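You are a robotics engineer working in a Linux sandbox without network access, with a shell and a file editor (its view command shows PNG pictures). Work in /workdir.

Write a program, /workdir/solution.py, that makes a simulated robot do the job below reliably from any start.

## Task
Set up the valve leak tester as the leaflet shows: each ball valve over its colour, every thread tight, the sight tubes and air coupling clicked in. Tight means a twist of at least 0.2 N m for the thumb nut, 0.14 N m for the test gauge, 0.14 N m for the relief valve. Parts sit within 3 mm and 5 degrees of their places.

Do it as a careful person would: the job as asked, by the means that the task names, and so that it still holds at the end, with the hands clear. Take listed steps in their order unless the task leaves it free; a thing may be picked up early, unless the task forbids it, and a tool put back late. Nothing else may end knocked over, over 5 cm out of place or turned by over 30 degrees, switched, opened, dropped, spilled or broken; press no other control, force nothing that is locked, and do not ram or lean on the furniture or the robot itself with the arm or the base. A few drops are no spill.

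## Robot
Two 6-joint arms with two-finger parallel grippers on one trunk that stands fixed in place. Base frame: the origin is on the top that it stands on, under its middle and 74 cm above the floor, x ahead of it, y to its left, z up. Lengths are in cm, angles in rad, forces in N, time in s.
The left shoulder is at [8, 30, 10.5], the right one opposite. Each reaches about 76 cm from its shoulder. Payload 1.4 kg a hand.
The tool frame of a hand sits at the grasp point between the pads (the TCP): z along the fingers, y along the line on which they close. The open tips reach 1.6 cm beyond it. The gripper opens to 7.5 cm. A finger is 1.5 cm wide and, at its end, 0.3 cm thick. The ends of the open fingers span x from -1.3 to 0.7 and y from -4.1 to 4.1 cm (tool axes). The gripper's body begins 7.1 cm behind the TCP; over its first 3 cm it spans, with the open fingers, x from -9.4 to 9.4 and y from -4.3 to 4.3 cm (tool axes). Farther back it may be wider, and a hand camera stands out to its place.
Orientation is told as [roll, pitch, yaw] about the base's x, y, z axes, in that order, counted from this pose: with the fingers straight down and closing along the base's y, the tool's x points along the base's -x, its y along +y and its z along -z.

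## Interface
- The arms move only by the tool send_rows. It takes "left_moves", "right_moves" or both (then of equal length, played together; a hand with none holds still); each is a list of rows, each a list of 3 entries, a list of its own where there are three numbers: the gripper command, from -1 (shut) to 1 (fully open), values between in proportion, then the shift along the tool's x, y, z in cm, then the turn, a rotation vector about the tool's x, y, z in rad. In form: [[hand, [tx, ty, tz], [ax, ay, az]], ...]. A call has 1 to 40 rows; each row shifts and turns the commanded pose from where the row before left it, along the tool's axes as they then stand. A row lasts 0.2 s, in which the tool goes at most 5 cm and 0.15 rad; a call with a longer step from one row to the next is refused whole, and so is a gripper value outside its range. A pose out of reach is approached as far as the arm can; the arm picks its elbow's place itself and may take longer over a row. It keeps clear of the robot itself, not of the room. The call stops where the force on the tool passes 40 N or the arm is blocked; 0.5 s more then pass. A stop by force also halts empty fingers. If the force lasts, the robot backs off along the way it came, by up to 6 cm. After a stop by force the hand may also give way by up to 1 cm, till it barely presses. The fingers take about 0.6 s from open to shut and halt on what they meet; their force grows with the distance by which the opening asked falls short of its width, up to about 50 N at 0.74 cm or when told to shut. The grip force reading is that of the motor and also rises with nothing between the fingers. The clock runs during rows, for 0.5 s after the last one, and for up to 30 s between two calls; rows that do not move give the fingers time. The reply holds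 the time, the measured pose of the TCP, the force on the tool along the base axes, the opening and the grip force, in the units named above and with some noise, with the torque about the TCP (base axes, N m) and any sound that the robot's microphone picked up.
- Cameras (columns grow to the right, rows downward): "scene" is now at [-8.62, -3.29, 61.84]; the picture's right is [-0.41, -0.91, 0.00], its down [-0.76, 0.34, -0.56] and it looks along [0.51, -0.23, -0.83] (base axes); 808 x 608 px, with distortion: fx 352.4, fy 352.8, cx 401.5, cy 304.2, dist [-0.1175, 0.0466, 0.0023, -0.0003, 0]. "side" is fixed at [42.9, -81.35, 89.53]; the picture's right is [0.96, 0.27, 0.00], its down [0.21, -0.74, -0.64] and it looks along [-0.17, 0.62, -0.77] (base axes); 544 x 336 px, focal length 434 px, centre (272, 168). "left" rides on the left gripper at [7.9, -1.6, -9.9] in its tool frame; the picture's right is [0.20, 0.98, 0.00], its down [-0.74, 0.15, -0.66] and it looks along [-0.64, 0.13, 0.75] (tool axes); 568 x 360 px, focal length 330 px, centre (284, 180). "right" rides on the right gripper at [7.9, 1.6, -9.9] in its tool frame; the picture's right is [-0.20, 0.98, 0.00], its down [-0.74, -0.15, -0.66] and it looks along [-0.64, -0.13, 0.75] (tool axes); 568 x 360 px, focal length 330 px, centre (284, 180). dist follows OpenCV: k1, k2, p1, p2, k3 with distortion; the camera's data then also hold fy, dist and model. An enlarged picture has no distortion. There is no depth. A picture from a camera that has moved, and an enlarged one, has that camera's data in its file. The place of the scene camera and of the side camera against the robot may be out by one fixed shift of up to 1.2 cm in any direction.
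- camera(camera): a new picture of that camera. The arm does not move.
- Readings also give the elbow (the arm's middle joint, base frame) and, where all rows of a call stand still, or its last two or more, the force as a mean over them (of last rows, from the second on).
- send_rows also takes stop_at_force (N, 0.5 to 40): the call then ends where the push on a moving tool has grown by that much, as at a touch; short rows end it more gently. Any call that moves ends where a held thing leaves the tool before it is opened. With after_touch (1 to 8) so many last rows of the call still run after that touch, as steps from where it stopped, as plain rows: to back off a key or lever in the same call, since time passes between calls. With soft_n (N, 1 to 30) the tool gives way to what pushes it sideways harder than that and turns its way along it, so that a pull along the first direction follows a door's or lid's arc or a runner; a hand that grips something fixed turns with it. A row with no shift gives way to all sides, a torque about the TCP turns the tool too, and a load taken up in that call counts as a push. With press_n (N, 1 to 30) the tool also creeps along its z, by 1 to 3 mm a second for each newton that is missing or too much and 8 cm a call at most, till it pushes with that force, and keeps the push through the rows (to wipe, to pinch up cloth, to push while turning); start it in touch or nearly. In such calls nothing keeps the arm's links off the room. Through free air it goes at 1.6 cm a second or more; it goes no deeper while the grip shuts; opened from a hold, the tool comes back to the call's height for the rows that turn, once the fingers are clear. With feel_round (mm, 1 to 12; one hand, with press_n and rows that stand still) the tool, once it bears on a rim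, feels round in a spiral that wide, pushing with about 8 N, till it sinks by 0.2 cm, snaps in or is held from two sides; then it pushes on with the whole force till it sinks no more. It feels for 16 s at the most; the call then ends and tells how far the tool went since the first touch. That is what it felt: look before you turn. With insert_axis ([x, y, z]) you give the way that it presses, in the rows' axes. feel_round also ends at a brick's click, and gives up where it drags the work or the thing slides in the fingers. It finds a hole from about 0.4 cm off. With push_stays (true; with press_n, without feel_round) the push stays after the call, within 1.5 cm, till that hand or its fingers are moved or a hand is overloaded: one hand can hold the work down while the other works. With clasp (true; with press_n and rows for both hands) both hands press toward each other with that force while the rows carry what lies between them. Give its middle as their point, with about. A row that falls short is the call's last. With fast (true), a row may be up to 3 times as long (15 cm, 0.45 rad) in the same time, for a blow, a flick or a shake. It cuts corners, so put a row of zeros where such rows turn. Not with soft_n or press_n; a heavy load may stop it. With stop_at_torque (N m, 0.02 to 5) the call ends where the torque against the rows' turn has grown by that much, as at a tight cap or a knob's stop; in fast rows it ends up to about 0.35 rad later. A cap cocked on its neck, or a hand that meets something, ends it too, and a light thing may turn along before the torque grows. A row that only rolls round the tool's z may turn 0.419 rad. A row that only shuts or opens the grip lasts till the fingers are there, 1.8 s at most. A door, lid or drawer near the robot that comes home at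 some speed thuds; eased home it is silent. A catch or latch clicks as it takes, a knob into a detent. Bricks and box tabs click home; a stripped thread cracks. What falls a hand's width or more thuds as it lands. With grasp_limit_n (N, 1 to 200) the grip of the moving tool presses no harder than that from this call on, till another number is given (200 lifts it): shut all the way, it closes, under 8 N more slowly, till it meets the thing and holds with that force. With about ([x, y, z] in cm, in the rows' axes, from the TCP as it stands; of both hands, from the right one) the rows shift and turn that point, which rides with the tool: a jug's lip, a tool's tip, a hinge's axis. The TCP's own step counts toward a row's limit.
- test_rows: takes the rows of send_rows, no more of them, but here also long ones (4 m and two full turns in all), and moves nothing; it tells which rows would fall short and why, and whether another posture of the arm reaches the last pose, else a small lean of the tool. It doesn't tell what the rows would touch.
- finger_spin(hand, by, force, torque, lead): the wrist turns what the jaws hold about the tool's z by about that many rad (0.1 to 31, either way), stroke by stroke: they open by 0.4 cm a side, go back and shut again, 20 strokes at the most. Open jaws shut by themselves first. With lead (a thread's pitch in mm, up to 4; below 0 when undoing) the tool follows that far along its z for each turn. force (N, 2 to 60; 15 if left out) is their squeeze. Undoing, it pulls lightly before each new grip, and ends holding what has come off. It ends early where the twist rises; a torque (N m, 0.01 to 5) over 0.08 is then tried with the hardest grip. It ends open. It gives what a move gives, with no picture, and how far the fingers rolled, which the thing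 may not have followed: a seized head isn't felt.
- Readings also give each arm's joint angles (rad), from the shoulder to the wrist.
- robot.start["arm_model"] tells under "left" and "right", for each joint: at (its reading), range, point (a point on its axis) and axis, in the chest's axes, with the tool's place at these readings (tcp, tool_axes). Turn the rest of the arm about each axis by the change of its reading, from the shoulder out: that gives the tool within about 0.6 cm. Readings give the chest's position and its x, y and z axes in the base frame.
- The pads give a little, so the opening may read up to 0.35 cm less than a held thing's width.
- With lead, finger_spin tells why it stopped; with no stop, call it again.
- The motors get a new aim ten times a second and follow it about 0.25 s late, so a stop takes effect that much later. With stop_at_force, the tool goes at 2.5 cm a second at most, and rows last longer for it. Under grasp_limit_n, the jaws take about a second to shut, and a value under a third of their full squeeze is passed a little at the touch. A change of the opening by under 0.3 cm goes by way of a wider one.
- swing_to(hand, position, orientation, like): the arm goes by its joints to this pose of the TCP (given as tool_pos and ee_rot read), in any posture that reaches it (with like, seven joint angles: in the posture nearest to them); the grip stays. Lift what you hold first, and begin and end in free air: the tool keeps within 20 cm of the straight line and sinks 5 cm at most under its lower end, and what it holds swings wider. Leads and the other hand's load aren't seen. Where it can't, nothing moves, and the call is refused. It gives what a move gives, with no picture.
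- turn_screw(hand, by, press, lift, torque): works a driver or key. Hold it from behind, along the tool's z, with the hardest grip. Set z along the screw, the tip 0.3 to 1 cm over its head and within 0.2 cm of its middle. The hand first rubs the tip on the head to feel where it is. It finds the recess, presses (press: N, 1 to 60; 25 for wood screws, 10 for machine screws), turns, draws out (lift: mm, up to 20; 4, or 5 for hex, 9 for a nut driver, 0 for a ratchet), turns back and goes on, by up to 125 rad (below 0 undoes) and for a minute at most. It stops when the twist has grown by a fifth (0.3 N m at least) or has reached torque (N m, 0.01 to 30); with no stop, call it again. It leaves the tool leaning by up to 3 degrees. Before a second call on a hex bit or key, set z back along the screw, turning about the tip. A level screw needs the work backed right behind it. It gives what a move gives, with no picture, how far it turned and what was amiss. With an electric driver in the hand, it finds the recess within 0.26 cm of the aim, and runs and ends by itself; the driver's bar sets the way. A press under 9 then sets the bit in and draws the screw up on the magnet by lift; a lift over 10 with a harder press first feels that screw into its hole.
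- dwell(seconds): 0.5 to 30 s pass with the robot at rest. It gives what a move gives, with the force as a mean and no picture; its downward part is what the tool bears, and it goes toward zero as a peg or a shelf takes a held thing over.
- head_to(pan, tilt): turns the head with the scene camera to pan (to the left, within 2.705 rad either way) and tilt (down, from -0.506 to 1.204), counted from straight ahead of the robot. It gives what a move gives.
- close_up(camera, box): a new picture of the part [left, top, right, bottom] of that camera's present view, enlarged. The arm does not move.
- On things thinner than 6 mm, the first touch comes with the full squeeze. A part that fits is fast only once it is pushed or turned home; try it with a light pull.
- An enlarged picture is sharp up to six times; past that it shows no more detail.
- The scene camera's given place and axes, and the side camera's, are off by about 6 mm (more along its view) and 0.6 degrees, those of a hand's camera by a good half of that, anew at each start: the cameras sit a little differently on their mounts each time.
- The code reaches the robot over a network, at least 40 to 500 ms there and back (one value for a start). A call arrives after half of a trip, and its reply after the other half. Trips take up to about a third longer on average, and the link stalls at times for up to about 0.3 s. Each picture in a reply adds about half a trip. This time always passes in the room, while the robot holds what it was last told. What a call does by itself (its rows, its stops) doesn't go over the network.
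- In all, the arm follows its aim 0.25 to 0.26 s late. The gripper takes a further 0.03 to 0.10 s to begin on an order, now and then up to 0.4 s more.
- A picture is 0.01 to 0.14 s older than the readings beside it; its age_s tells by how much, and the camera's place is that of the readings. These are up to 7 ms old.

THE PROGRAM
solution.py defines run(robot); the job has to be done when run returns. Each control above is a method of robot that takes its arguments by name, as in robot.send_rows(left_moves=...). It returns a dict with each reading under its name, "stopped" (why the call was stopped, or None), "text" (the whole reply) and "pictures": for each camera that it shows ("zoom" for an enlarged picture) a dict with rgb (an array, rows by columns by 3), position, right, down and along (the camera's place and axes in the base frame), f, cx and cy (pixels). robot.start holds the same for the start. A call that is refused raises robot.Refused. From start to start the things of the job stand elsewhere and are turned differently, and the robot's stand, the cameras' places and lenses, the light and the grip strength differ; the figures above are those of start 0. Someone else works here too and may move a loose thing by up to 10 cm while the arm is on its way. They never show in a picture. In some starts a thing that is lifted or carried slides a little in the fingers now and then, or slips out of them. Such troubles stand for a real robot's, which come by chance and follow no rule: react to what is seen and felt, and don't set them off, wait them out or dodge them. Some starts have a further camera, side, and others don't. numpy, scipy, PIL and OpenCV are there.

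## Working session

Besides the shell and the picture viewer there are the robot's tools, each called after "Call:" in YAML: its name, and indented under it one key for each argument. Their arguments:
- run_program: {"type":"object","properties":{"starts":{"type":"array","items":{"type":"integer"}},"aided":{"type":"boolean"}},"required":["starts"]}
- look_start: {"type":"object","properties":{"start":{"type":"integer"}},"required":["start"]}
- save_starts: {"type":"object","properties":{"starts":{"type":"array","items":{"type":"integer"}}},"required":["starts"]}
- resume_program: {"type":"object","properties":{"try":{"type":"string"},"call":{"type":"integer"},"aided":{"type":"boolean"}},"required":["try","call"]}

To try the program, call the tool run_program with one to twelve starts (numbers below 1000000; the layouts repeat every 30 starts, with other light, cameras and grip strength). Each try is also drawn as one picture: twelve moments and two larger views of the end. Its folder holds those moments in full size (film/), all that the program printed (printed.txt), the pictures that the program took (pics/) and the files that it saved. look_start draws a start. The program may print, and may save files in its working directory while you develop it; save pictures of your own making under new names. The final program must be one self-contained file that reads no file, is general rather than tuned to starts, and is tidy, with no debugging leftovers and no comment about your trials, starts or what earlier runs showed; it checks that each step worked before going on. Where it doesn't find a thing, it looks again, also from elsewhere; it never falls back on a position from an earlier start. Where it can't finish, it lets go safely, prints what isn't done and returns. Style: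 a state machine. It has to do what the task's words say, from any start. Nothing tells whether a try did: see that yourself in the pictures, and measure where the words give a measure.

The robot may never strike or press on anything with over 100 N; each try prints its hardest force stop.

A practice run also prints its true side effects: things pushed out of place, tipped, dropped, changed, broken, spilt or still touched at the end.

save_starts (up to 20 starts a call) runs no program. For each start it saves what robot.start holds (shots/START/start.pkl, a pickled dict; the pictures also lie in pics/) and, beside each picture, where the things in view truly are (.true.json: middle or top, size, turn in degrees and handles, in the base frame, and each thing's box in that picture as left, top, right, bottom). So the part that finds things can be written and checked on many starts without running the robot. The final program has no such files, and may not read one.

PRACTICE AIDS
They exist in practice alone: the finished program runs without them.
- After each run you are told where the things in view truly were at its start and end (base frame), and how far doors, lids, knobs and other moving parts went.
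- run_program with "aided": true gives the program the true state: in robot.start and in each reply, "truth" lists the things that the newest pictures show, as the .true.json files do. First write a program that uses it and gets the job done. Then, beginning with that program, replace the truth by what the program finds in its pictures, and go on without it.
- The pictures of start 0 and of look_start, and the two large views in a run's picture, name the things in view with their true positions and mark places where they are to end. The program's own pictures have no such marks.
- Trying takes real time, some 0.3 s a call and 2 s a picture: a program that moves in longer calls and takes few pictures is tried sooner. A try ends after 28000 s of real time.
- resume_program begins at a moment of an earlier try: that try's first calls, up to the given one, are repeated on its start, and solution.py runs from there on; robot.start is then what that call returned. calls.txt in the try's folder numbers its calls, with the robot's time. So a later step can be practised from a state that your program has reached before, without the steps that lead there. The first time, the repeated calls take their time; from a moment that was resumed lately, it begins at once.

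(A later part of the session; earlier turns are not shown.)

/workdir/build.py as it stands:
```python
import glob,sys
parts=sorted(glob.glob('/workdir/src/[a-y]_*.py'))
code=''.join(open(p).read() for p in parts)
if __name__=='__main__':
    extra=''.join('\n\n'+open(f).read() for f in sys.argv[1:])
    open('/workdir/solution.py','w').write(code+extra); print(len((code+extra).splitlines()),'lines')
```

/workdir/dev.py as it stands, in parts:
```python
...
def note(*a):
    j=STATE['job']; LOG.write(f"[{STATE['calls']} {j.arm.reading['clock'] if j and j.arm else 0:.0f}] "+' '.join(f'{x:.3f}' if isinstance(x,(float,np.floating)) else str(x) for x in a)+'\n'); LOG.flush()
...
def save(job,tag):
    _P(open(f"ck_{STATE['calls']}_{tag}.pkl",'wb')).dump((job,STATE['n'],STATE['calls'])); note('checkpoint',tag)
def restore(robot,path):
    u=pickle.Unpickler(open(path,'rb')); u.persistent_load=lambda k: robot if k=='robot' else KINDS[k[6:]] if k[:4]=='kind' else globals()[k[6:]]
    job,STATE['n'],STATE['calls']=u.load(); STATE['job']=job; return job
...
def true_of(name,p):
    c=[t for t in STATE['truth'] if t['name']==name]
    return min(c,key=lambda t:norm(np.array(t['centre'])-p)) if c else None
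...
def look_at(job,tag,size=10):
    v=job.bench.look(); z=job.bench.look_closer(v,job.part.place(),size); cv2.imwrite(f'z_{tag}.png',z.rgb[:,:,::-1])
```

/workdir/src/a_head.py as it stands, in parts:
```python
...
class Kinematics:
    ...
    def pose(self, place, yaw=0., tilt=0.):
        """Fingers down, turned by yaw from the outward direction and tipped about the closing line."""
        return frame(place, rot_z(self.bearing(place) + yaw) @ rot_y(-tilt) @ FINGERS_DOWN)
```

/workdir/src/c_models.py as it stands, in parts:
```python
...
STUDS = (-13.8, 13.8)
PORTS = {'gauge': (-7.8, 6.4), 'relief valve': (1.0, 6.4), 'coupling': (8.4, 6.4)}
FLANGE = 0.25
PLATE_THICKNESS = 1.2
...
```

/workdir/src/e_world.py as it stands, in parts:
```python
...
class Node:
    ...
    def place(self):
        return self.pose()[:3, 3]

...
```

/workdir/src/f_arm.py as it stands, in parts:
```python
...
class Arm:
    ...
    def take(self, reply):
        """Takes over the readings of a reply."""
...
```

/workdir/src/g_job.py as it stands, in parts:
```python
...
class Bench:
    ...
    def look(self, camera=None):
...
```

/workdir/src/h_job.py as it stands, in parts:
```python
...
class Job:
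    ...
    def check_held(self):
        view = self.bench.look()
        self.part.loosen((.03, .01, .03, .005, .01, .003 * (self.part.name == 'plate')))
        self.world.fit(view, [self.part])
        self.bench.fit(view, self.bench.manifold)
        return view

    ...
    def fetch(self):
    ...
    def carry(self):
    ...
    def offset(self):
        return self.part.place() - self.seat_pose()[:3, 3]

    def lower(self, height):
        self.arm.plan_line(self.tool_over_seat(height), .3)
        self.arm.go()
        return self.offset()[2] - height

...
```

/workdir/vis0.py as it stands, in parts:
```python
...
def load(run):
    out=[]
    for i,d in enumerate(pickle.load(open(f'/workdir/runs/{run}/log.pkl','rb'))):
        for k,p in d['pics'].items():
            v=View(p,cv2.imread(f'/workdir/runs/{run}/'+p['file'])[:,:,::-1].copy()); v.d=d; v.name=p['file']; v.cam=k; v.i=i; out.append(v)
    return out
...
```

```bash
cd /workdir; ls runs; ls runs/014_start1 | head -30; ls runs/014_start1/*.pkl runs/014_start6/*.pkl runs/014_start3/*.pkl; tail -30 runs/014_start1/log.txt | cut -c1-260; cat mont.py; ls pics tmp | head -80
```

```text
003_start0
004_start1
005_start1
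006_start2
006_start3
006_start6
006_start7
007_start3
008_start3
009_start1
009_start6
010_start1
010_start6
011_start1
011_start3
011_start6
012_start1
012_start6
013_start1
013_start3
014_start1
014_start3
014_start6
calls.txt
ck_121_valves.pkl
ck_140_platehover.pkl
ck_152_plate.pkl
ck_21_cal.pkl
fail_002_manif.pkl
fail_003_plate.pkl
fail_004_plate.pkl
fail_005_plate.pkl
film
film.png
lag.txt
log.txt
pics
printed.txt
solution.py
v002.jpg
v003.jpg
v004.jpg
v005.jpg
v006.jpg
v007.jpg
v008.jpg
v009.jpg
v011.jpg
v012.jpg
v013.jpg
v014.jpg
v015.jpg
v016.jpg
runs/014_start1/ck_121_valves.pkl
runs/014_start1/ck_140_platehover.pkl
runs/014_start1/ck_152_plate.pkl
runs/014_start1/ck_21_cal.pkl
runs/014_start1/fail_002_manif.pkl
runs/014_start1/fail_003_plate.pkl
runs/014_start1/fail_004_plate.pkl
runs/014_start1/fail_005_plate.pkl
runs/014_start3/ck_119_valves.pkl
runs/014_start3/ck_135_platehover.pkl
runs/014_start3/ck_19_cal.pkl
runs/014_start3/fail_053_plate.pkl
runs/014_start6/ck_125_valves.pkl
runs/014_start6/ck_144_platehover.pkl
runs/014_start6/ck_156_plate.pkl
runs/014_start6/ck_21_cal.pkl
runs/014_start6/fail_006_nut.pkl
[138 219] off [-0.114  0.301  3.196]
[140 219] checkpoint platehover
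[141 219]   send_rows 4  t 221.200 F [-0.5, 0.4, -1.7] M [-0.03, 0.05, -0.02] o 4.390 47.100
[141 221]    miss [-0.02  0.   -0.17] deg [-0.2  0.3  0.2] lag [-13   3   1   1 -11  11] at [25.3 34.2  7.3]
[142 221] fit 60 plate 1 0.910 rate [  0.91   1.   145.  ] moved [-0.    0.01 -0.01] 0.0s
[142 221] fit 60 manifold 7 0.790 rate [ 0.79  0.78 58.  ] moved [ 0.   -0.   -0.01] 0.1s
[142 221] off [0.035 0.061 2.27 ] {'name': 'clamp plate', 'centre': [25.7, 34.1, 5.8], 'size': [30.4, 4.4, 1.2], 'yaw': -90.0, 'tilt': 1, 'foot_top_z': [5.2, 6.5]}
[143 221]   send_rows 4  t 223.100 F [0.5, 0.7, -1.7] M [-0.03, 0.06, 0.15] o 4.390 47.100
[143 223]    miss [-0.03 -0.03 -0.13] deg [-0.1  0.2 -0.1] lag [-11   3   1   1 -12  -4] at [25.3 34.2  6.6]
[144 223] fit 61 plate 1 0.920 rate [  0.92   1.   145.  ] moved [-0.    0.   -0.01] 0.0s
[144 223] fit 61 manifold 7 0.790 rate [ 0.79  0.88 58.  ] moved [ 0. -0.  0.] 0.1s
[144 223] off [0.028 0.03  1.47 ] {'name': 'clamp plate', 'centre': [25.7, 34.0, 5.0], 'size': [30.4, 4.4, 1.2], 'yaw': -90.0, 'tilt': 1, 'foot_top_z': [4.4, 5.7]}
[145 223]   send_rows 4  t 224.900 F [1.0, -0.9, -2.9] M [0.05, 0.08, 0.08] o 4.390 47.600
[145 225]    miss [-0.05  0.1  -0.18] deg [-0.4  0.1  0.4] lag [-5  0 -1  3 -7 -1] at [25.2 34.3  5.7]
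[146 225] fit 62 plate 1 0.940 rate [  0.94   1.   145.  ] moved [ 0.    0.   -0.02] 0.0s
[146 225] fit 62 manifold 7 0.740 rate [ 0.74  0.98 90.  ] moved [ 0.01  0.04 -0.05] 0.1s
[146 225] off [-0.001  0.095  0.649] {'name': 'clamp plate', 'centre': [25.7, 34.1, 4.2], 'size': [30.4, 4.4, 1.2], 'yaw': -90.0, 'tilt': 1, 'foot_top_z': [3.5, 4.9]}
[147 225]   send_rows 4  t 226.800 F [-2.0, 1.2, 3.9] M [-0.07, 0.1, -0.03] o 4.390 47.600
[147 227]    miss [ 0.01 -0.04  0.29] deg [-0.2 -0.2  0.1] lag [-14  12   7 -12  12  13] at [25.3 34.2  5.3]
[148 227] fit 63 plate 1 0.920 rate [  0.92   1.   145.  ] moved [-0. -0. -0.] 0.0s
[148 227] fit 63 manifold 7 0.810 rate [  0.81   0.98 153.  ] moved [ 0.03 -0.01  0.04] 0.1s
[148 227] off [-0.     0.04   0.116] {'name': 'clamp plate', 'centre': [25.7, 34.1, 3.7], 'size': [30.4, 4.4, 1.2], 'yaw': -90.0, 'tilt': 1, 'foot_top_z': [3.1, 4.4]}
[149 227]   send_rows 3  t 228.600 F [-0.6, 1.8, 5.0] M [-0.03, 0.16, -0.08] o 4.390 47.500
[149 229]    miss [-0.01  0.06 -0.09] deg [ 0.1  0.2 -0. ] lag [-14  11   7 -10  10  13] at [25.3 34.3  5.2]
[150 229]   send_rows 1  t 229.700 F [-1.1, 0.3, 2.0] M [-0.04, 0.02, -0.02] o 5.780 0.200
[151 230]   send_rows 5  t 231.300 F [0.0, 0.2, -2.4] M [-0.01, -0.08, -0.01] o 5.780 0.100
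[151 231]    miss [0.06 0.03 0.09] deg [ 0.1 -0.2  0.1] lag [-12  -8 -17  11   9  10] at [25.3 34.2  7.1]
[152 231] fit 64 manifold 8 0.850 rate [  0.85   0.93 341.  ] moved [-0.02 -0.    0.02] 0.2s
[152 231] placed [-0.029  0.011  0.322] {'name': 'clamp plate', 'centre': [25.7, 34.1, 3.7], 'size': [30.4, 4.4, 1.2], 'yaw': -90.0, 'tilt': 0, 'foot_top_z': [3.1, 4.3]}
[152 231] checkpoint plate
import cv2, numpy as np, sys
def mont(files, out, cols=3, w=None, labels=None):
    ims=[cv2.imread(f) if isinstance(f,str) else f for f in files]
    if w: ims=[cv2.resize(i,(w,int(i.shape[0]*w/i.shape[1])),interpolation=cv2.INTER_AREA if w<i.shape[1] else cv2.INTER_CUBIC) for i in ims]
    H=max(i.shape[0] for i in ims); W=max(i.shape[1] for i in ims)
    rows=(len(ims)+cols-1)//cols
    o=np.zeros((rows*H,cols*W,3),np.uint8)
    for k,i in enumerate(ims):
        i=i.copy()
        if i.ndim==2: i=cv2.cvtColor(i,cv2.COLOR_GRAY2BGR)
        l=labels[k] if labels else (files[k][-22:] if isinstance(files[k],str) else str(k))
        cv2.putText(i,str(l),(3,14),0,0.45,(0,255,255),1)
        o[k//cols*H:k//cols*H+i.shape[0],k%cols*W:k%cols*W+i.shape[1]]=i
    cv2.imwrite(out,o)
if __name__=='__main__':
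    mont(sys.argv[4:],sys.argv[1],int(sys.argv[2]),int(sys.argv[3]))
pics:

tmp:
G.pkl
G2.pkl
M.pkl
a.png
b.png
cal1.pkl
finG.pkl
lf.pkl
log.txt
m.jpg
obs1.pkl
```

View /workdir/start0/pics/000_scene.png

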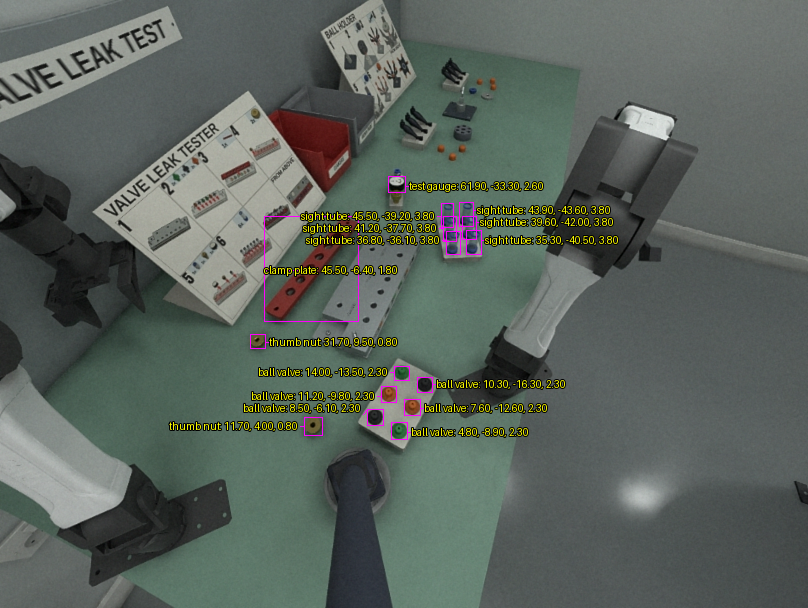

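```bash
cd /workdir; ls runs/003_start0/pics | head -30; ls runs/004_start1/pics | head; ls shots | head -40; tail -5 runs/014_start1/calls.txt; tail -5 runs/014_start6/calls.txt; python3 -c "
import json
print(json.dumps(json.load(open('shots/1/pics/000_scene.true.json')))[:6000])"
```

```text
000_left.json
000_left.png
000_right.json
000_right.png
000_scene.json
000_scene.png
000_side.json
000_side.png
001_zoom.json
001_zoom.png
002_zoom.json
002_zoom.png
003_zoom.json
003_zoom.png
004_zoom.json
004_zoom.png
005_zoom.json
005_zoom.png
006_zoom.json
006_zoom.png
007_zoom.json
007_zoom.png
008_zoom.json
008_zoom.png
009_zoom.json
009_zoom.png
010_zoom.json
010_zoom.png
011_zoom.json
011_zoom.png
000_left.json
000_left.png
000_right.json
000_right.png
000_scene.json
000_scene.png
000_side.json
000_side.png
002_left.json
002_left.png
0
1
10
11
12
13
14
15
16
17
18
19
2
20
21
22
23
24
25
26
27
28
29
3
4
5
6
7
8
9
148 226.9 s camera
149 228.6 s send_rows
150 229.7 s send_rows
151 231.3 s send_rows
152 231.5 s camera
152 214.8 s camera
153 216.3 s send_rows
154 218.1 s send_rows
155 219.7 s send_rows
156 219.8 s camera
{"time_s": 0.0, "things": [{"name": "ball valve", "centre": [17.1, 58.0, 2.3], "size": [2.7, 2.7, 3.4], "yaw": -166.0, "tilt": 0, "foot_top_z": [0.6, 4.0], "box": [244, 273, 258, 286]}, {"name": "ball valve", "centre": [20.4, 63.5, 2.3], "size": [2.7, 2.7, 3.4], "yaw": -166.0, "tilt": 0, "foot_top_z": [0.6, 4.0], "box": [237, 251, 251, 264]}, {"name": "ball valve", "centre": [22.7, 54.6, 2.3], "size": [2.7, 2.7, 3.4], "yaw": -166.0, "tilt": 0, "foot_top_z": [0.6, 4.0], "box": [276, 262, 289, 275]}, {"name": "ball valve", "centre": [16.0, 62.4, 2.3], "size": [2.7, 2.7, 3.4], "yaw": -166.0, "tilt": 0, "foot_top_z": [0.6, 4.0], "box": [225, 267, 239, 280]}, {"name":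 "ball valve", "centre": [21.5, 59.1, 2.3], "size": [2.7, 2.7, 3.4], "yaw": -166.0, "tilt": 0, "foot_top_z": [0.6, 4.0], "box": [256, 257, 270, 269]}, {"name": "ball valve", "centre": [18.2, 53.5, 2.3], "size": [2.7, 2.7, 3.4], "yaw": -166.0, "tilt": 0, "foot_top_z": [0.6, 4.0], "box": [264, 279, 278, 292]}, {"name": "clamp plate", "centre": [41.5, 36.0, 1.8], "size": [30.4, 4.4, 1.2], "yaw": -83.0, "tilt": 0, "foot_top_z": [1.2, 2.4], "box": [373, 230, 485, 285]}, {"name": "thumb nut", "centre": [29.1, 58.5, 0.8], "size": [2.7, 2.7, 1.5], "yaw": 159.0, "tilt": 0, "foot_top_z": [0.0, 1.5], "box": [285, 242, 299, 254]}, {"name": "sight tube", "centre": [20.9, 10.2, 3.8], "size": [2.5, 2.6, 6.3], "yaw": -154.0, "tilt": 0, "foot_top_z": [0.6, 6.9], "box": [470, 372, 490, 400]}, {"name": "sight tube", "centre": [23.0, 6.0, 3.8], "size": [2.5, 2.6, 6.3], "yaw": -154.0, "tilt": 0, "foot_top_z": [0.6, 6.9], "box": [499, 375, 521, 403]}, {"name": "sight tube", "centre": [25.0, 1.9, 3.8], "size": [2.5, 2.6, 6.3], "yaw": -154.0, "tilt": 0, "foot_top_z": [0.6, 6.9], "box": [527, 379, 551, 406]}, {"name": "sight tube", "centre": [25.1, 12.2, 3.8], "size": [2.5, 2.6, 6.3], "yaw": -154.0, "tilt": 0, "foot_top_z": [0.6, 6.9], "box": [471, 346, 490, 374]}, {"name": "sight tube", "centre": [27.1, 8.0, 3.8], "size": [2.5, 2.6, 6.3], "yaw": -154.0, "tilt": 0, "foot_top_z": [0.6, 6.9], "box": [499, 350, 520, 377]}, {"name": "sight tube", "centre": [29.1, 3.9, 3.8], "size": [2.5, 2.6, 6.3], "yaw": -154.0, "tilt": 0, "foot_top_z": [0.6, 6.9], "box": [526, 352, 549, 381]}, {"name": "test gauge", "centre": [40.7, 3.8, 2.6], "size": [4.2, 4.2, 3.9], "yaw": -61.0, "tilt": 0, "foot_top_z": [0.6, 4.5], "box": [548, 308, 575, 333]}, {"name": "relief valve", "centre": [38.2, 8.2, 2.7], "size": [2.6,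 2.6, 4.2], "yaw": -61.0, "tilt": 0, "foot_top_z": [0.6, 4.8], "box": [526, 310, 543, 328]}]}
```

View /workdir/runs/014_start1/film.png

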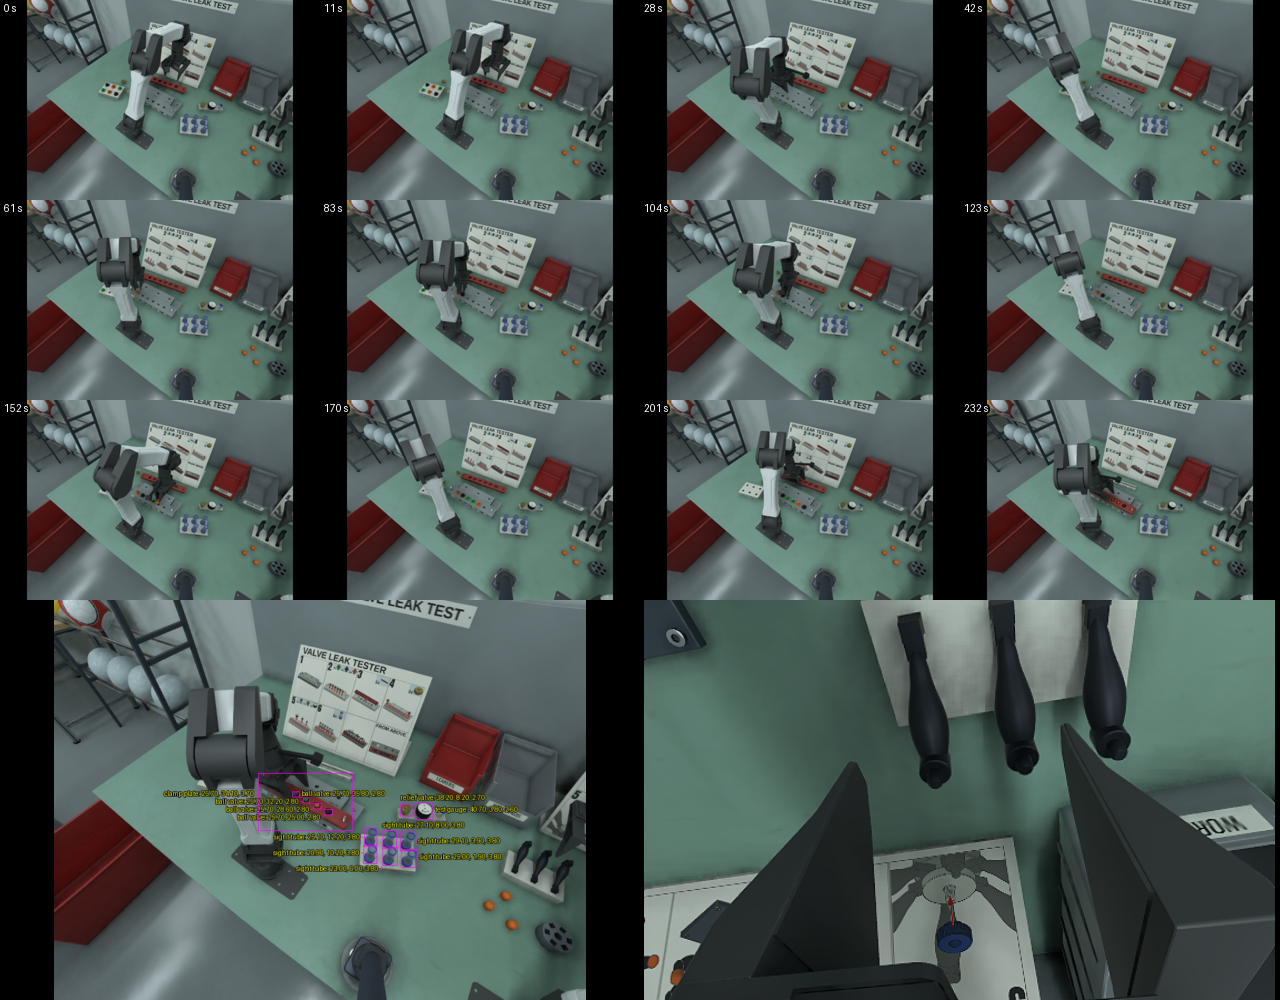

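```bash
cd /workdir; python3 mont.py tmp/m.jpg 4 400 runs/003_start0/pics/0{01,02,03,04,05,06,07,08,09,10,11,12}_zoom.png; ls runs/003_start0/pics/*.png | wc -l
```

```text
18[ WARN:0@0.185] global loadsave.cpp:275 findDecoder imread_('runs/003_start0/pics/012_zoom.png'): can't open/read file: check file path/integrity
Traceback (most recent call last):
  File "/workdir/mont.py", line 16, in <module>
    mont(sys.argv[4:],sys.argv[1],int(sys.argv[2]),int(sys.argv[3]))
    ~~~~^^^^^^^^^^^^^^^^^^^^^^^^^^^^^^^^^^^^^^^^^^^^^^^^^^^^^^^^^^^^
  File "/workdir/mont.py", line 4, in mont
    if w: ims=[cv2.resize(i,(w,int(i.shape[0]*w/i.shape[1])),interpolation=cv2.INTER_AREA if w<i.shape[1] else cv2.INTER_CUBIC) for i in ims]
                                   ^^^^^^^
AttributeError: 'NoneType' object has no attribute 'shape'
```

View /workdir/tmp/m.jpg

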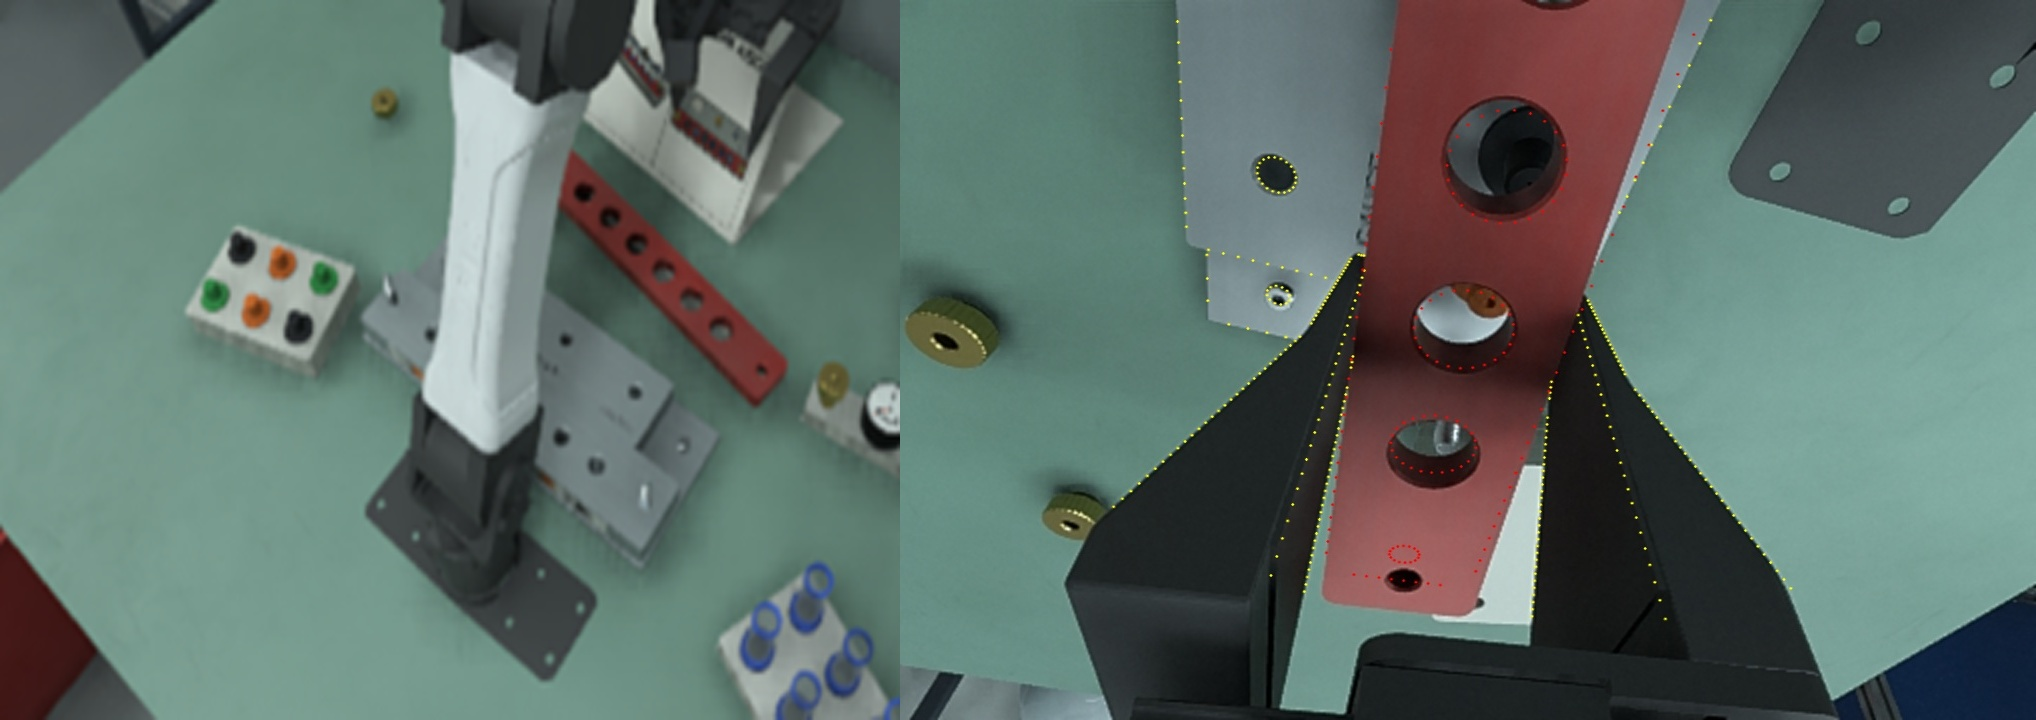

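```bash
cd /workdir; ls runs/003_start0/pics/*.png; python3 mont.py tmp/m.jpg 4 420 runs/003_start0/pics/0*_zoom.png
```

```text
runs/003_start0/pics/000_left.png
runs/003_start0/pics/000_right.png
runs/003_start0/pics/000_scene.png
runs/003_start0/pics/000_side.png
runs/003_start0/pics/001_zoom.png
runs/003_start0/pics/002_zoom.png
runs/003_start0/pics/003_zoom.png
runs/003_start0/pics/004_zoom.png
runs/003_start0/pics/005_zoom.png
runs/003_start0/pics/006_zoom.png
runs/003_start0/pics/007_zoom.png
runs/003_start0/pics/008_zoom.png
runs/003_start0/pics/009_zoom.png
runs/003_start0/pics/010_zoom.png
runs/003_start0/pics/011_zoom.png
runs/003_start0/pics/013_zoom.png
runs/003_start0/pics/014_zoom.png
runs/003_start0/pics/015_zoom.png
```

View /workdir/tmp/m.jpg

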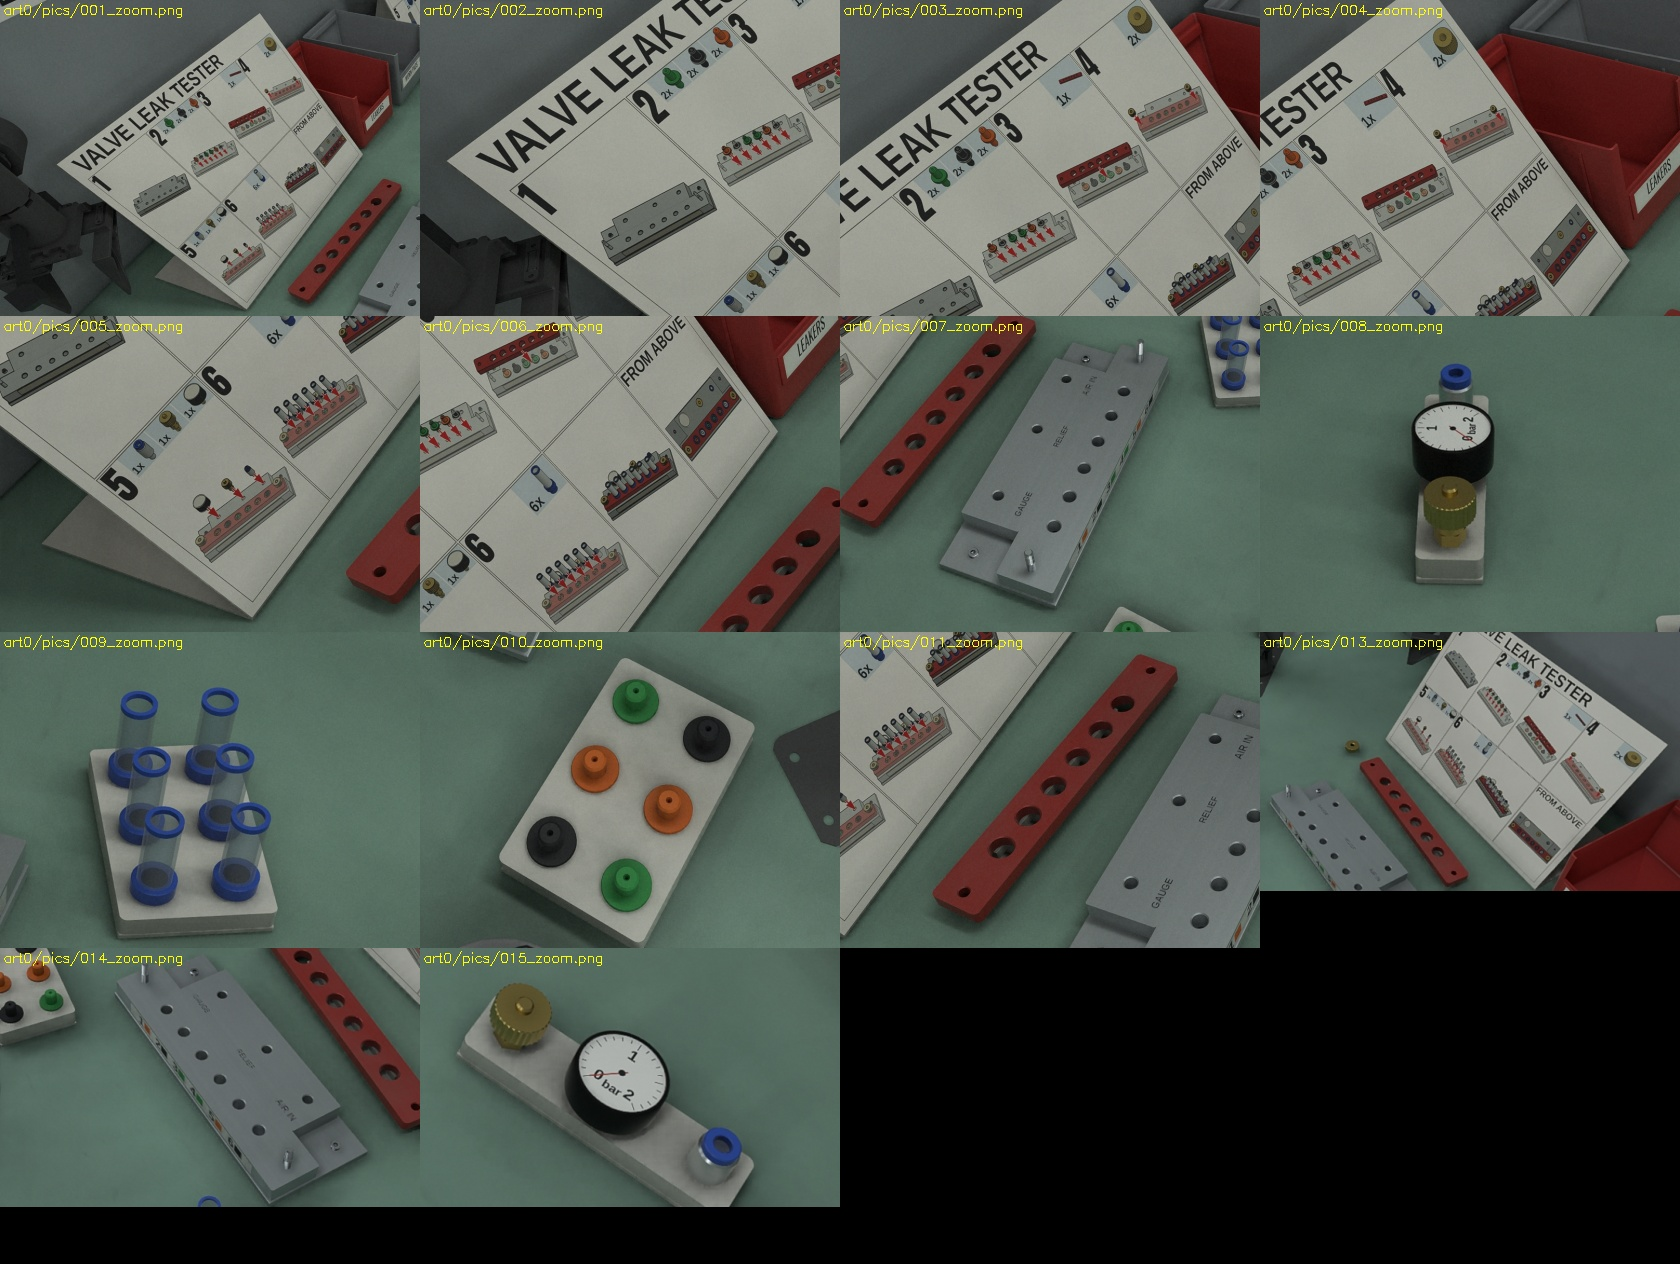

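```bash
cd /workdir; sed -i 's/^FLANGE = 0.25/FLANGE = 0.3/' src/c_models.py; cat > exp4.py <<'E'
@guarded
def run(robot):
    job=restore(robot,'/workdir/runs/014_start1/ck_152_plate.pkl'); b=job.bench; arm=job.arm
    job.part=b.nuts[0]; job.seat=[STUDS[0],0,FLANGE+PLATE_THICKNESS]
    job.fetch(); note('held',job.part.local[:3,3],job.part.local[:3,2]); look_at(job,'nut0'); job.carry(); note('off',job.offset()); look_at(job,'nut1'); save(job,'nuthover')
    for h in (1.6,1.3,1.,.7,.4):
        m=job.lower(h); job.check_held(); note('off',job.offset(),true_of('thumb nut',job.part.place()))
        if m>.35: break
    look_at(job,'nut2'); save(job,'nutdown')
    for k in range(5):
        r=robot.finger_spin(hand=arm.hand,by=6.28,force=15,torque=.3,lead=1.25); arm.aim_known=False; arm.take(r)
        note(r['text'][-600:]); b.look(); note(arm.pose()[:3,3],true_of('thumb nut',job.part.place()))
    look_at(job,'nut3')
E
python3 build.py dev.py exp4.py
```

```text
1598 lines
```

Call:
resume_program:
  try: "014_start1"
  call: 152
  aided: true

```text
start 1: the program ran to its end; ended at 344 s after 39 calls; force stops 0; side effects: none; picture: runs/015_start1/film.png
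truly, at the start (base frame, cm): ball valve middle [17.1, 58.0, 2.3], turned -166.0 degrees; ball valve middle [20.4, 63.5, 2.3], turned -166.0 degrees; ball valve middle [22.7, 54.6, 2.3], turned -166.0 degrees; ball valve middle [16.0, 62.4, 2.3], turned -166.0 degrees; ball valve middle [21.5, 59.1, 2.3], turned -166.0 degrees; ball valve middle [18.2, 53.5, 2.3], turned -166.0 degrees; clamp plate middle [41.5, 36.0, 1.8], turned -83.0 degrees; thumb nut middle [29.1, 58.5, 0.8], turned 159.0 degrees; sight tube middle [20.9, 10.2, 3.8], turned -154.0 degrees; sight tube middle [23.0, 6.0, 3.8], turned -154.0 degrees; sight tube middle [25.0, 1.9, 3.8], turned -154.0 degrees; sight tube middle [25.1, 12.2, 3.8], turned -154.0 degrees; sight tube middle [27.1, 8.0, 3.8], turned -154.0 degrees; sight tube middle [29.1, 3.9, 3.8], turned -154.0 degrees; test gauge middle [40.7, 3.8, 2.6], turned -61.0 degrees; relief valve middle [38.2, 8.2, 2.7], turned -61.0 degrees
truly, at the end (base frame, cm): ball valve middle [25.7, 43.0, 2.8], turned 169.0 degrees; ball valve middle [25.7, 39.4, 2.8], turned 152.0 degrees; ball valve middle [25.7, 32.2, 2.8], turned 144.0 degrees; ball valve middle [25.7, 35.8, 2.8], turned 126.0 degrees; ball valve middle [25.7, 28.6, 2.8], turned 128.0 degrees; ball valve middle [25.7, 25.0, 2.8], turned 126.0 degrees; clamp plate middle [25.7, 34.0, 3.7], turned -90.0 degrees; thumb nut middle [25.7, 47.8, 5.7], turned 12.0 degrees; sight tube middle [20.9, 10.2, 3.8], turned -154.0 degrees; sight tube middle [23.0, 6.0, 3.8], turned -154.0 degrees; sight tube middle [25.0, 1.9, 3.8], turned -154.0 degrees; sight tube middle [25.1, 12.2, 3.8], turned -154.0 degrees; sight tube middle [27.1, 8.0, 3.8], turned -154.0 degrees; sight tube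 middle [29.1, 3.9, 3.8], turned -154.0 degrees; test gauge middle [40.7, 3.8, 2.6], turned -61.0 degrees; relief valve middle [38.2, 8.2, 2.7], turned -61.0 degrees
```

```bash
cd /workdir; cut -c1-330 runs/015_start1/log.txt | grep -v -E "^(left|right|chest|head)_?"; python3 mont.py tmp/m.jpg 2 600 runs/015_start1/z_nut*.png
```

```text
[153 231]   send_rows 18  t 235.800 F [0.9, -0.5, 1.7] M [-0.05, 0.03, 0.04] o 4.190 0.100
[153 236]    miss [-0.18  0.27 -0.16] deg [ 0.  -0.1  0.5] lag [-5 10  4  1  9 -4] at [28.6 58.5  3.9]
[154 236] fit 65 nut 1 0.810 rate [ 0.81  1.   58.  ] moved [-0.1   0.09 -0.2 ] 0.1s
[155 236]   send_rows 6  t 238.200 F [-0.6, 0.7, 0.6] M [-0.05, 0.01, -0.05] o 4.190 0.100
[155 238]    miss [ 0.06  0.05 -0.13] deg [0.1 0.1 0.2] lag [-11   9   5  -1   6   8] at [28.8 58.3  2.1]
[156 238] fit 66 nut 1 0.880 rate [ 0.88  1.   58.  ] moved [ 0.09 -0.02 -0.1 ] 0.0s
[157 238]   send_rows 1 {'grasp_limit_n': 25} t 240.300 F [-0.6, 0.4, 0.5] M [-0.04, 0.03, -0.09] o 2.710 21.800
[158 240]   send_rows 7  t 242.300 F [-0.3, -0.4, -1.9] M [0.06, 0.01, -0.02] o 2.710 22.300
[158 242]    miss [ 0.14  0.13 -0.05] deg [ 0.2 -0.3  0. ] lag [ -9 -17 -15  17   7   8] at [28.9 58.4  4.4]
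[159 242] fit 67 nut 1 0.860 rate [ 0.86  1.   58.  ] moved [ 0.03  0.06 -0.05] 0.0s
[159 242] fit 67 manifold 8 0.000 rate [0. 1. 0.] moved [0. 0. 0.] 0.0s
[159 242] held [-0.055  0.011  2.056] [-0.003  0.003 -1.   ]
[162 242]   send_rows 19  t 247.900 F [-0.9, 1.6, -0.2] M [-0.03, 0.03, 0.03] o 2.710 22.200
[162 248]    miss [ 0.04  0.01 -0.16] deg [-0.  -0.  -0.4] lag [-11   8   1   2   1   1] at [25.3 47.6  9.1]
[163 248] fit 70 nut 1 0.890 rate [ 0.89  1.   58.  ] moved [ 0.02  0.01 -0.03] 0.0s
[163 248] fit 70 manifold 8 0.850 rate [  0.85   1.   267.  ] moved [-0.04  0.01 -0.01] 0.1s
[164 248]   send_rows 4  t 249.800 F [-1.1, 2.0, 1.7] M [-0.04, 0.03, -0.02] o 2.710 22.200
[164 250]    miss [ 0.06 -0.04 -0.03] deg [-0.1 -0.3 -0.1] lag [-12  10   1   1  13  14] at [25.3 47.5  8.4]
[165 250] fit 71 nut 1 0.890 rate [ 0.89  1.   58.  ] moved [ 0.01  0.01 -0.01] 0.0s
[165 250] fit 71 manifold 8 0.840 rate [  0.84   1.   253.  ] moved [-0.    0.02 -0.01] 0.1s
[165 250] off [ 0.066 -0.065  2.084]
[167 250] checkpoint nuthover
[168 250]   send_rows 3  t 252.300 F [-0.3, 0.6, 1.0] M [-0.02, 0.0, -0.03] o 2.710 21.700
[168 252]    miss [-0.04 -0.11 -0.16] deg [-0.1  0.2 -0.1] lag [-10   7  -1   0  10  13] at [25.2 47.5  7.8]
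[169 252] fit 74 nut 1 0.890 rate [ 0.89  1.   58.  ] moved [ 0.01  0.   -0.01] 0.0s
[169 252] fit 74 manifold 8 0.850 rate [  0.85   0.94 238.  ] moved [-0.03  0.02 -0.01] 0.1s
[169 252] off [ 0.008 -0.096  1.488] {'name': 'thumb nut', 'centre': [25.6, 47.6, 6.6], 'size': [2.7, 2.7, 1.5], 'yaw': 109.0, 'tilt': 1, 'foot_top_z': [5.8, 7.4]}
[170 252]   send_rows 3  t 254.200 F [1.4, 0.4, 2.0] M [0.0, 0.06, -0.05] o 2.710 21.400
[170 254]    miss [ 0.01  0.1  -0.07] deg [-0.  -0.2  0.6] lag [-1  7  3  2 13  9] at [25.3 47.7  7.6]
[171 254] fit 75 nut 1 0.890 rate [ 0.89  1.   58.  ] moved [ 0.01  0.   -0.01] 0.0s
[171 254] fit 75 manifold 8 0.830 rate [  0.83   0.96 225.  ] moved [-0.02  0.07 -0.01] 0.1s
[171 254] off [0.064 0.073 1.237] {'name': 'thumb nut', 'centre': [25.6, 47.8, 6.4], 'size': [2.7, 2.7, 1.5], 'yaw': 110.0, 'tilt': 1, 'foot_top_z': [5.6, 7.2]}
[172 254]   send_rows 3  t 255.900 F [0.8, 0.3, 0.6] M [-0.03, 0.01, 0.03] o 2.710 22.100
[172 256]    miss [ 0.14  0.02 -0.14] deg [ 0.  -0.2 -0.1] lag [-11   6   1   6  13  -4] at [25.4 47.6  7.2]
[173 256] fit 76 nut 1 0.890 rate [ 0.89  1.   58.  ] moved [ 0.01  0.   -0.01] 0.0s
[173 256] fit 76 manifold 8 0.830 rate [  0.83   0.92 222.  ] moved [ 0.02 -0.03  0.02] 0.1s
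[173 256] off [0.149 0.077 0.872] {'name': 'thumb nut', 'centre': [25.7, 47.8, 6.0], 'size': [2.7, 2.7, 1.5], 'yaw': 109.0, 'tilt': 1, 'foot_top_z': [5.2, 6.8]}
[174 256]   send_rows 3  t 257.800 F [-0.2, 0.4, 1.2] M [-0.12, -0.04, -0.01] o 2.710 22.200
[174 258]    miss [ 0.14 -0.05 -0.12] deg [ 0.2 -0.3 -0.1] lag [-8 10 -3 24 10 10] at [25.4 47.5  6.9]
[175 258] fit 77 nut 1 0.890 rate [ 0.89  1.   58.  ] moved [ 0.    0.   -0.02] 0.0s
[175 258] fit 77 manifold 8 0.820 rate [  0.82   0.89 216.  ] moved [-0.08 -0.06  0.03] 0.1s
[175 258] off [0.163 0.053 0.624] {'name': 'thumb nut', 'centre': [25.7, 47.8, 5.8], 'size': [2.7, 2.7, 1.5], 'yaw': 109.0, 'tilt': 0, 'foot_top_z': [5.0, 6.5]}
[176 258]   send_rows 3  t 259.600 F [-1.0, -3.3, 0.3] M [0.09, -0.04, 0.04] o 2.710 22.200
[176 260]    miss [0.12 0.14 0.19] deg [ 0.3 -0.6  0.1] lag [ 2 16 -8 18 12 -3] at [25.4 47.7  7. ]
[177 260] fit 78 nut 1 0.890 rate [ 0.89  1.   58.  ] moved [ 0.01  0.   -0.01] 0.0s
[177 260] fit 78 manifold 8 0.810 rate [  0.81   0.88 217.  ] moved [-0.02  0.08 -0.01] 0.1s
[177 260] off [0.155 0.071 0.622] {'name': 'thumb nut', 'centre': [25.7, 47.8, 5.8], 'size': [2.7, 2.7, 1.5], 'yaw': 109.0, 'tilt': 0, 'foot_top_z': [5.0, 6.5]}
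[179 260] checkpoint nutdown
[180 260]   finger_spin  {'by': 6.28, 'force': 15, 'torque': 0.3, 'lead': 1.25} t 290.700 F [1.8, 1.5, 0.8] M [-0.08, 0.01, 0.03] o 2.700 13.000 fingers rolled: 1.309 strokes: 4 stopped: the arm has no room for the strokes
[180 291] .0
fingers rolled: 1.309
strokes: 4
stopped: the arm has no room for the strokes
[181 291] [25.496 47.375  6.742] {'name': 'thumb nut', 'centre': [25.7, 47.8, 5.8], 'size': [2.7, 2.7, 1.5], 'yaw': 37.0, 'tilt': 0, 'foot_top_z': [5.0, 6.5]}
[182 291]   finger_spin  {'by': 6.28, 'force': 15, 'torque': 0.3, 'lead': 1.25} t 321.700 F [-1.1, 2.4, 0.2] M [-0.11, -0.14, 0.0] o 2.690 14.400 fingers rolled: 0.052 strokes: 3 stopped: the arm has no room for the strokes
[182 322] left_joint angles: [-0.522, -0.045, 0.0, 2.124, 1.124, 1.641, -2.051]
fingers rolled: 0.052
strokes: 3
stopped: the arm has no room for the strokes
[183 322] [25.504 46.762  6.449] {'name': 'thumb nut', 'centre': [25.7, 47.8, 5.8], 'size': [2.7, 2.7, 1.5], 'yaw': 36.0, 'tilt': 0, 'foot_top_z': [5.0, 6.5]}
[184 322]   finger_spin  {'by': 6.28, 'force': 15, 'torque': 0.3, 'lead': 1.25} t 338.100 F [1.4, 1.3, -0.3] M [-0.03, 0.0, 0.04] o 0.000 44.500 fingers rolled: 0.0 strokes: 0 stopped: the grip shut on nothing
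[184 338] 0.056, 0.0, 2.131, 1.178, 1.618, -2.039]
fingers rolled: 0.0
strokes: 0
stopped: the grip shut on nothing
[185 338] [24.523 45.574  6.465] {'name': 'thumb nut', 'centre': [25.7, 47.8, 5.7], 'size': [2.7, 2.7, 1.5], 'yaw': 12.0, 'tilt': 0, 'foot_top_z': [5.0, 6.5]}
[186 338]   finger_spin  {'by': 6.28, 'force': 15, 'torque': 0.3, 'lead': 1.25} t 340.600 F [1.3, 0.7, -0.3] M [0.0, 0.0, 0.06] o 0.000 44.500 fingers rolled: 0.0 strokes: 0 stopped: the jaws are shut, and hold nothing
[186 341] .0, 2.131, 1.178, 1.618, -2.039]
fingers rolled: 0.0
strokes: 0
stopped: the jaws are shut, and hold nothing
[187 341] [24.512 45.573  6.457] {'name': 'thumb nut', 'centre': [25.7, 47.8, 5.7], 'size': [2.7, 2.7, 1.5], 'yaw': 12.0, 'tilt': 0, 'foot_top_z': [5.0, 6.5]}
[188 341]   finger_spin  {'by': 6.28, 'force': 15, 'torque': 0.3, 'lead': 1.25} t 343.000 F [0.8, 0.1, 0.3] M [0.0, 0.03, 0.02] o 0.000 44.200 fingers rolled: 0.0 strokes: 0 stopped: the jaws are shut, and hold nothing
[188 343] 6, 0.0, 2.131, 1.178, 1.618, -2.039]
fingers rolled: 0.0
strokes: 0
stopped: the jaws are shut, and hold nothing
[189 343] [24.51  45.572  6.46 ] {'name': 'thumb nut', 'centre': [25.7, 47.8, 5.7], 'size': [2.7, 2.7, 1.5], 'yaw': 12.0, 'tilt': 0, 'foot_top_z': [5.0, 6.5]}
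```

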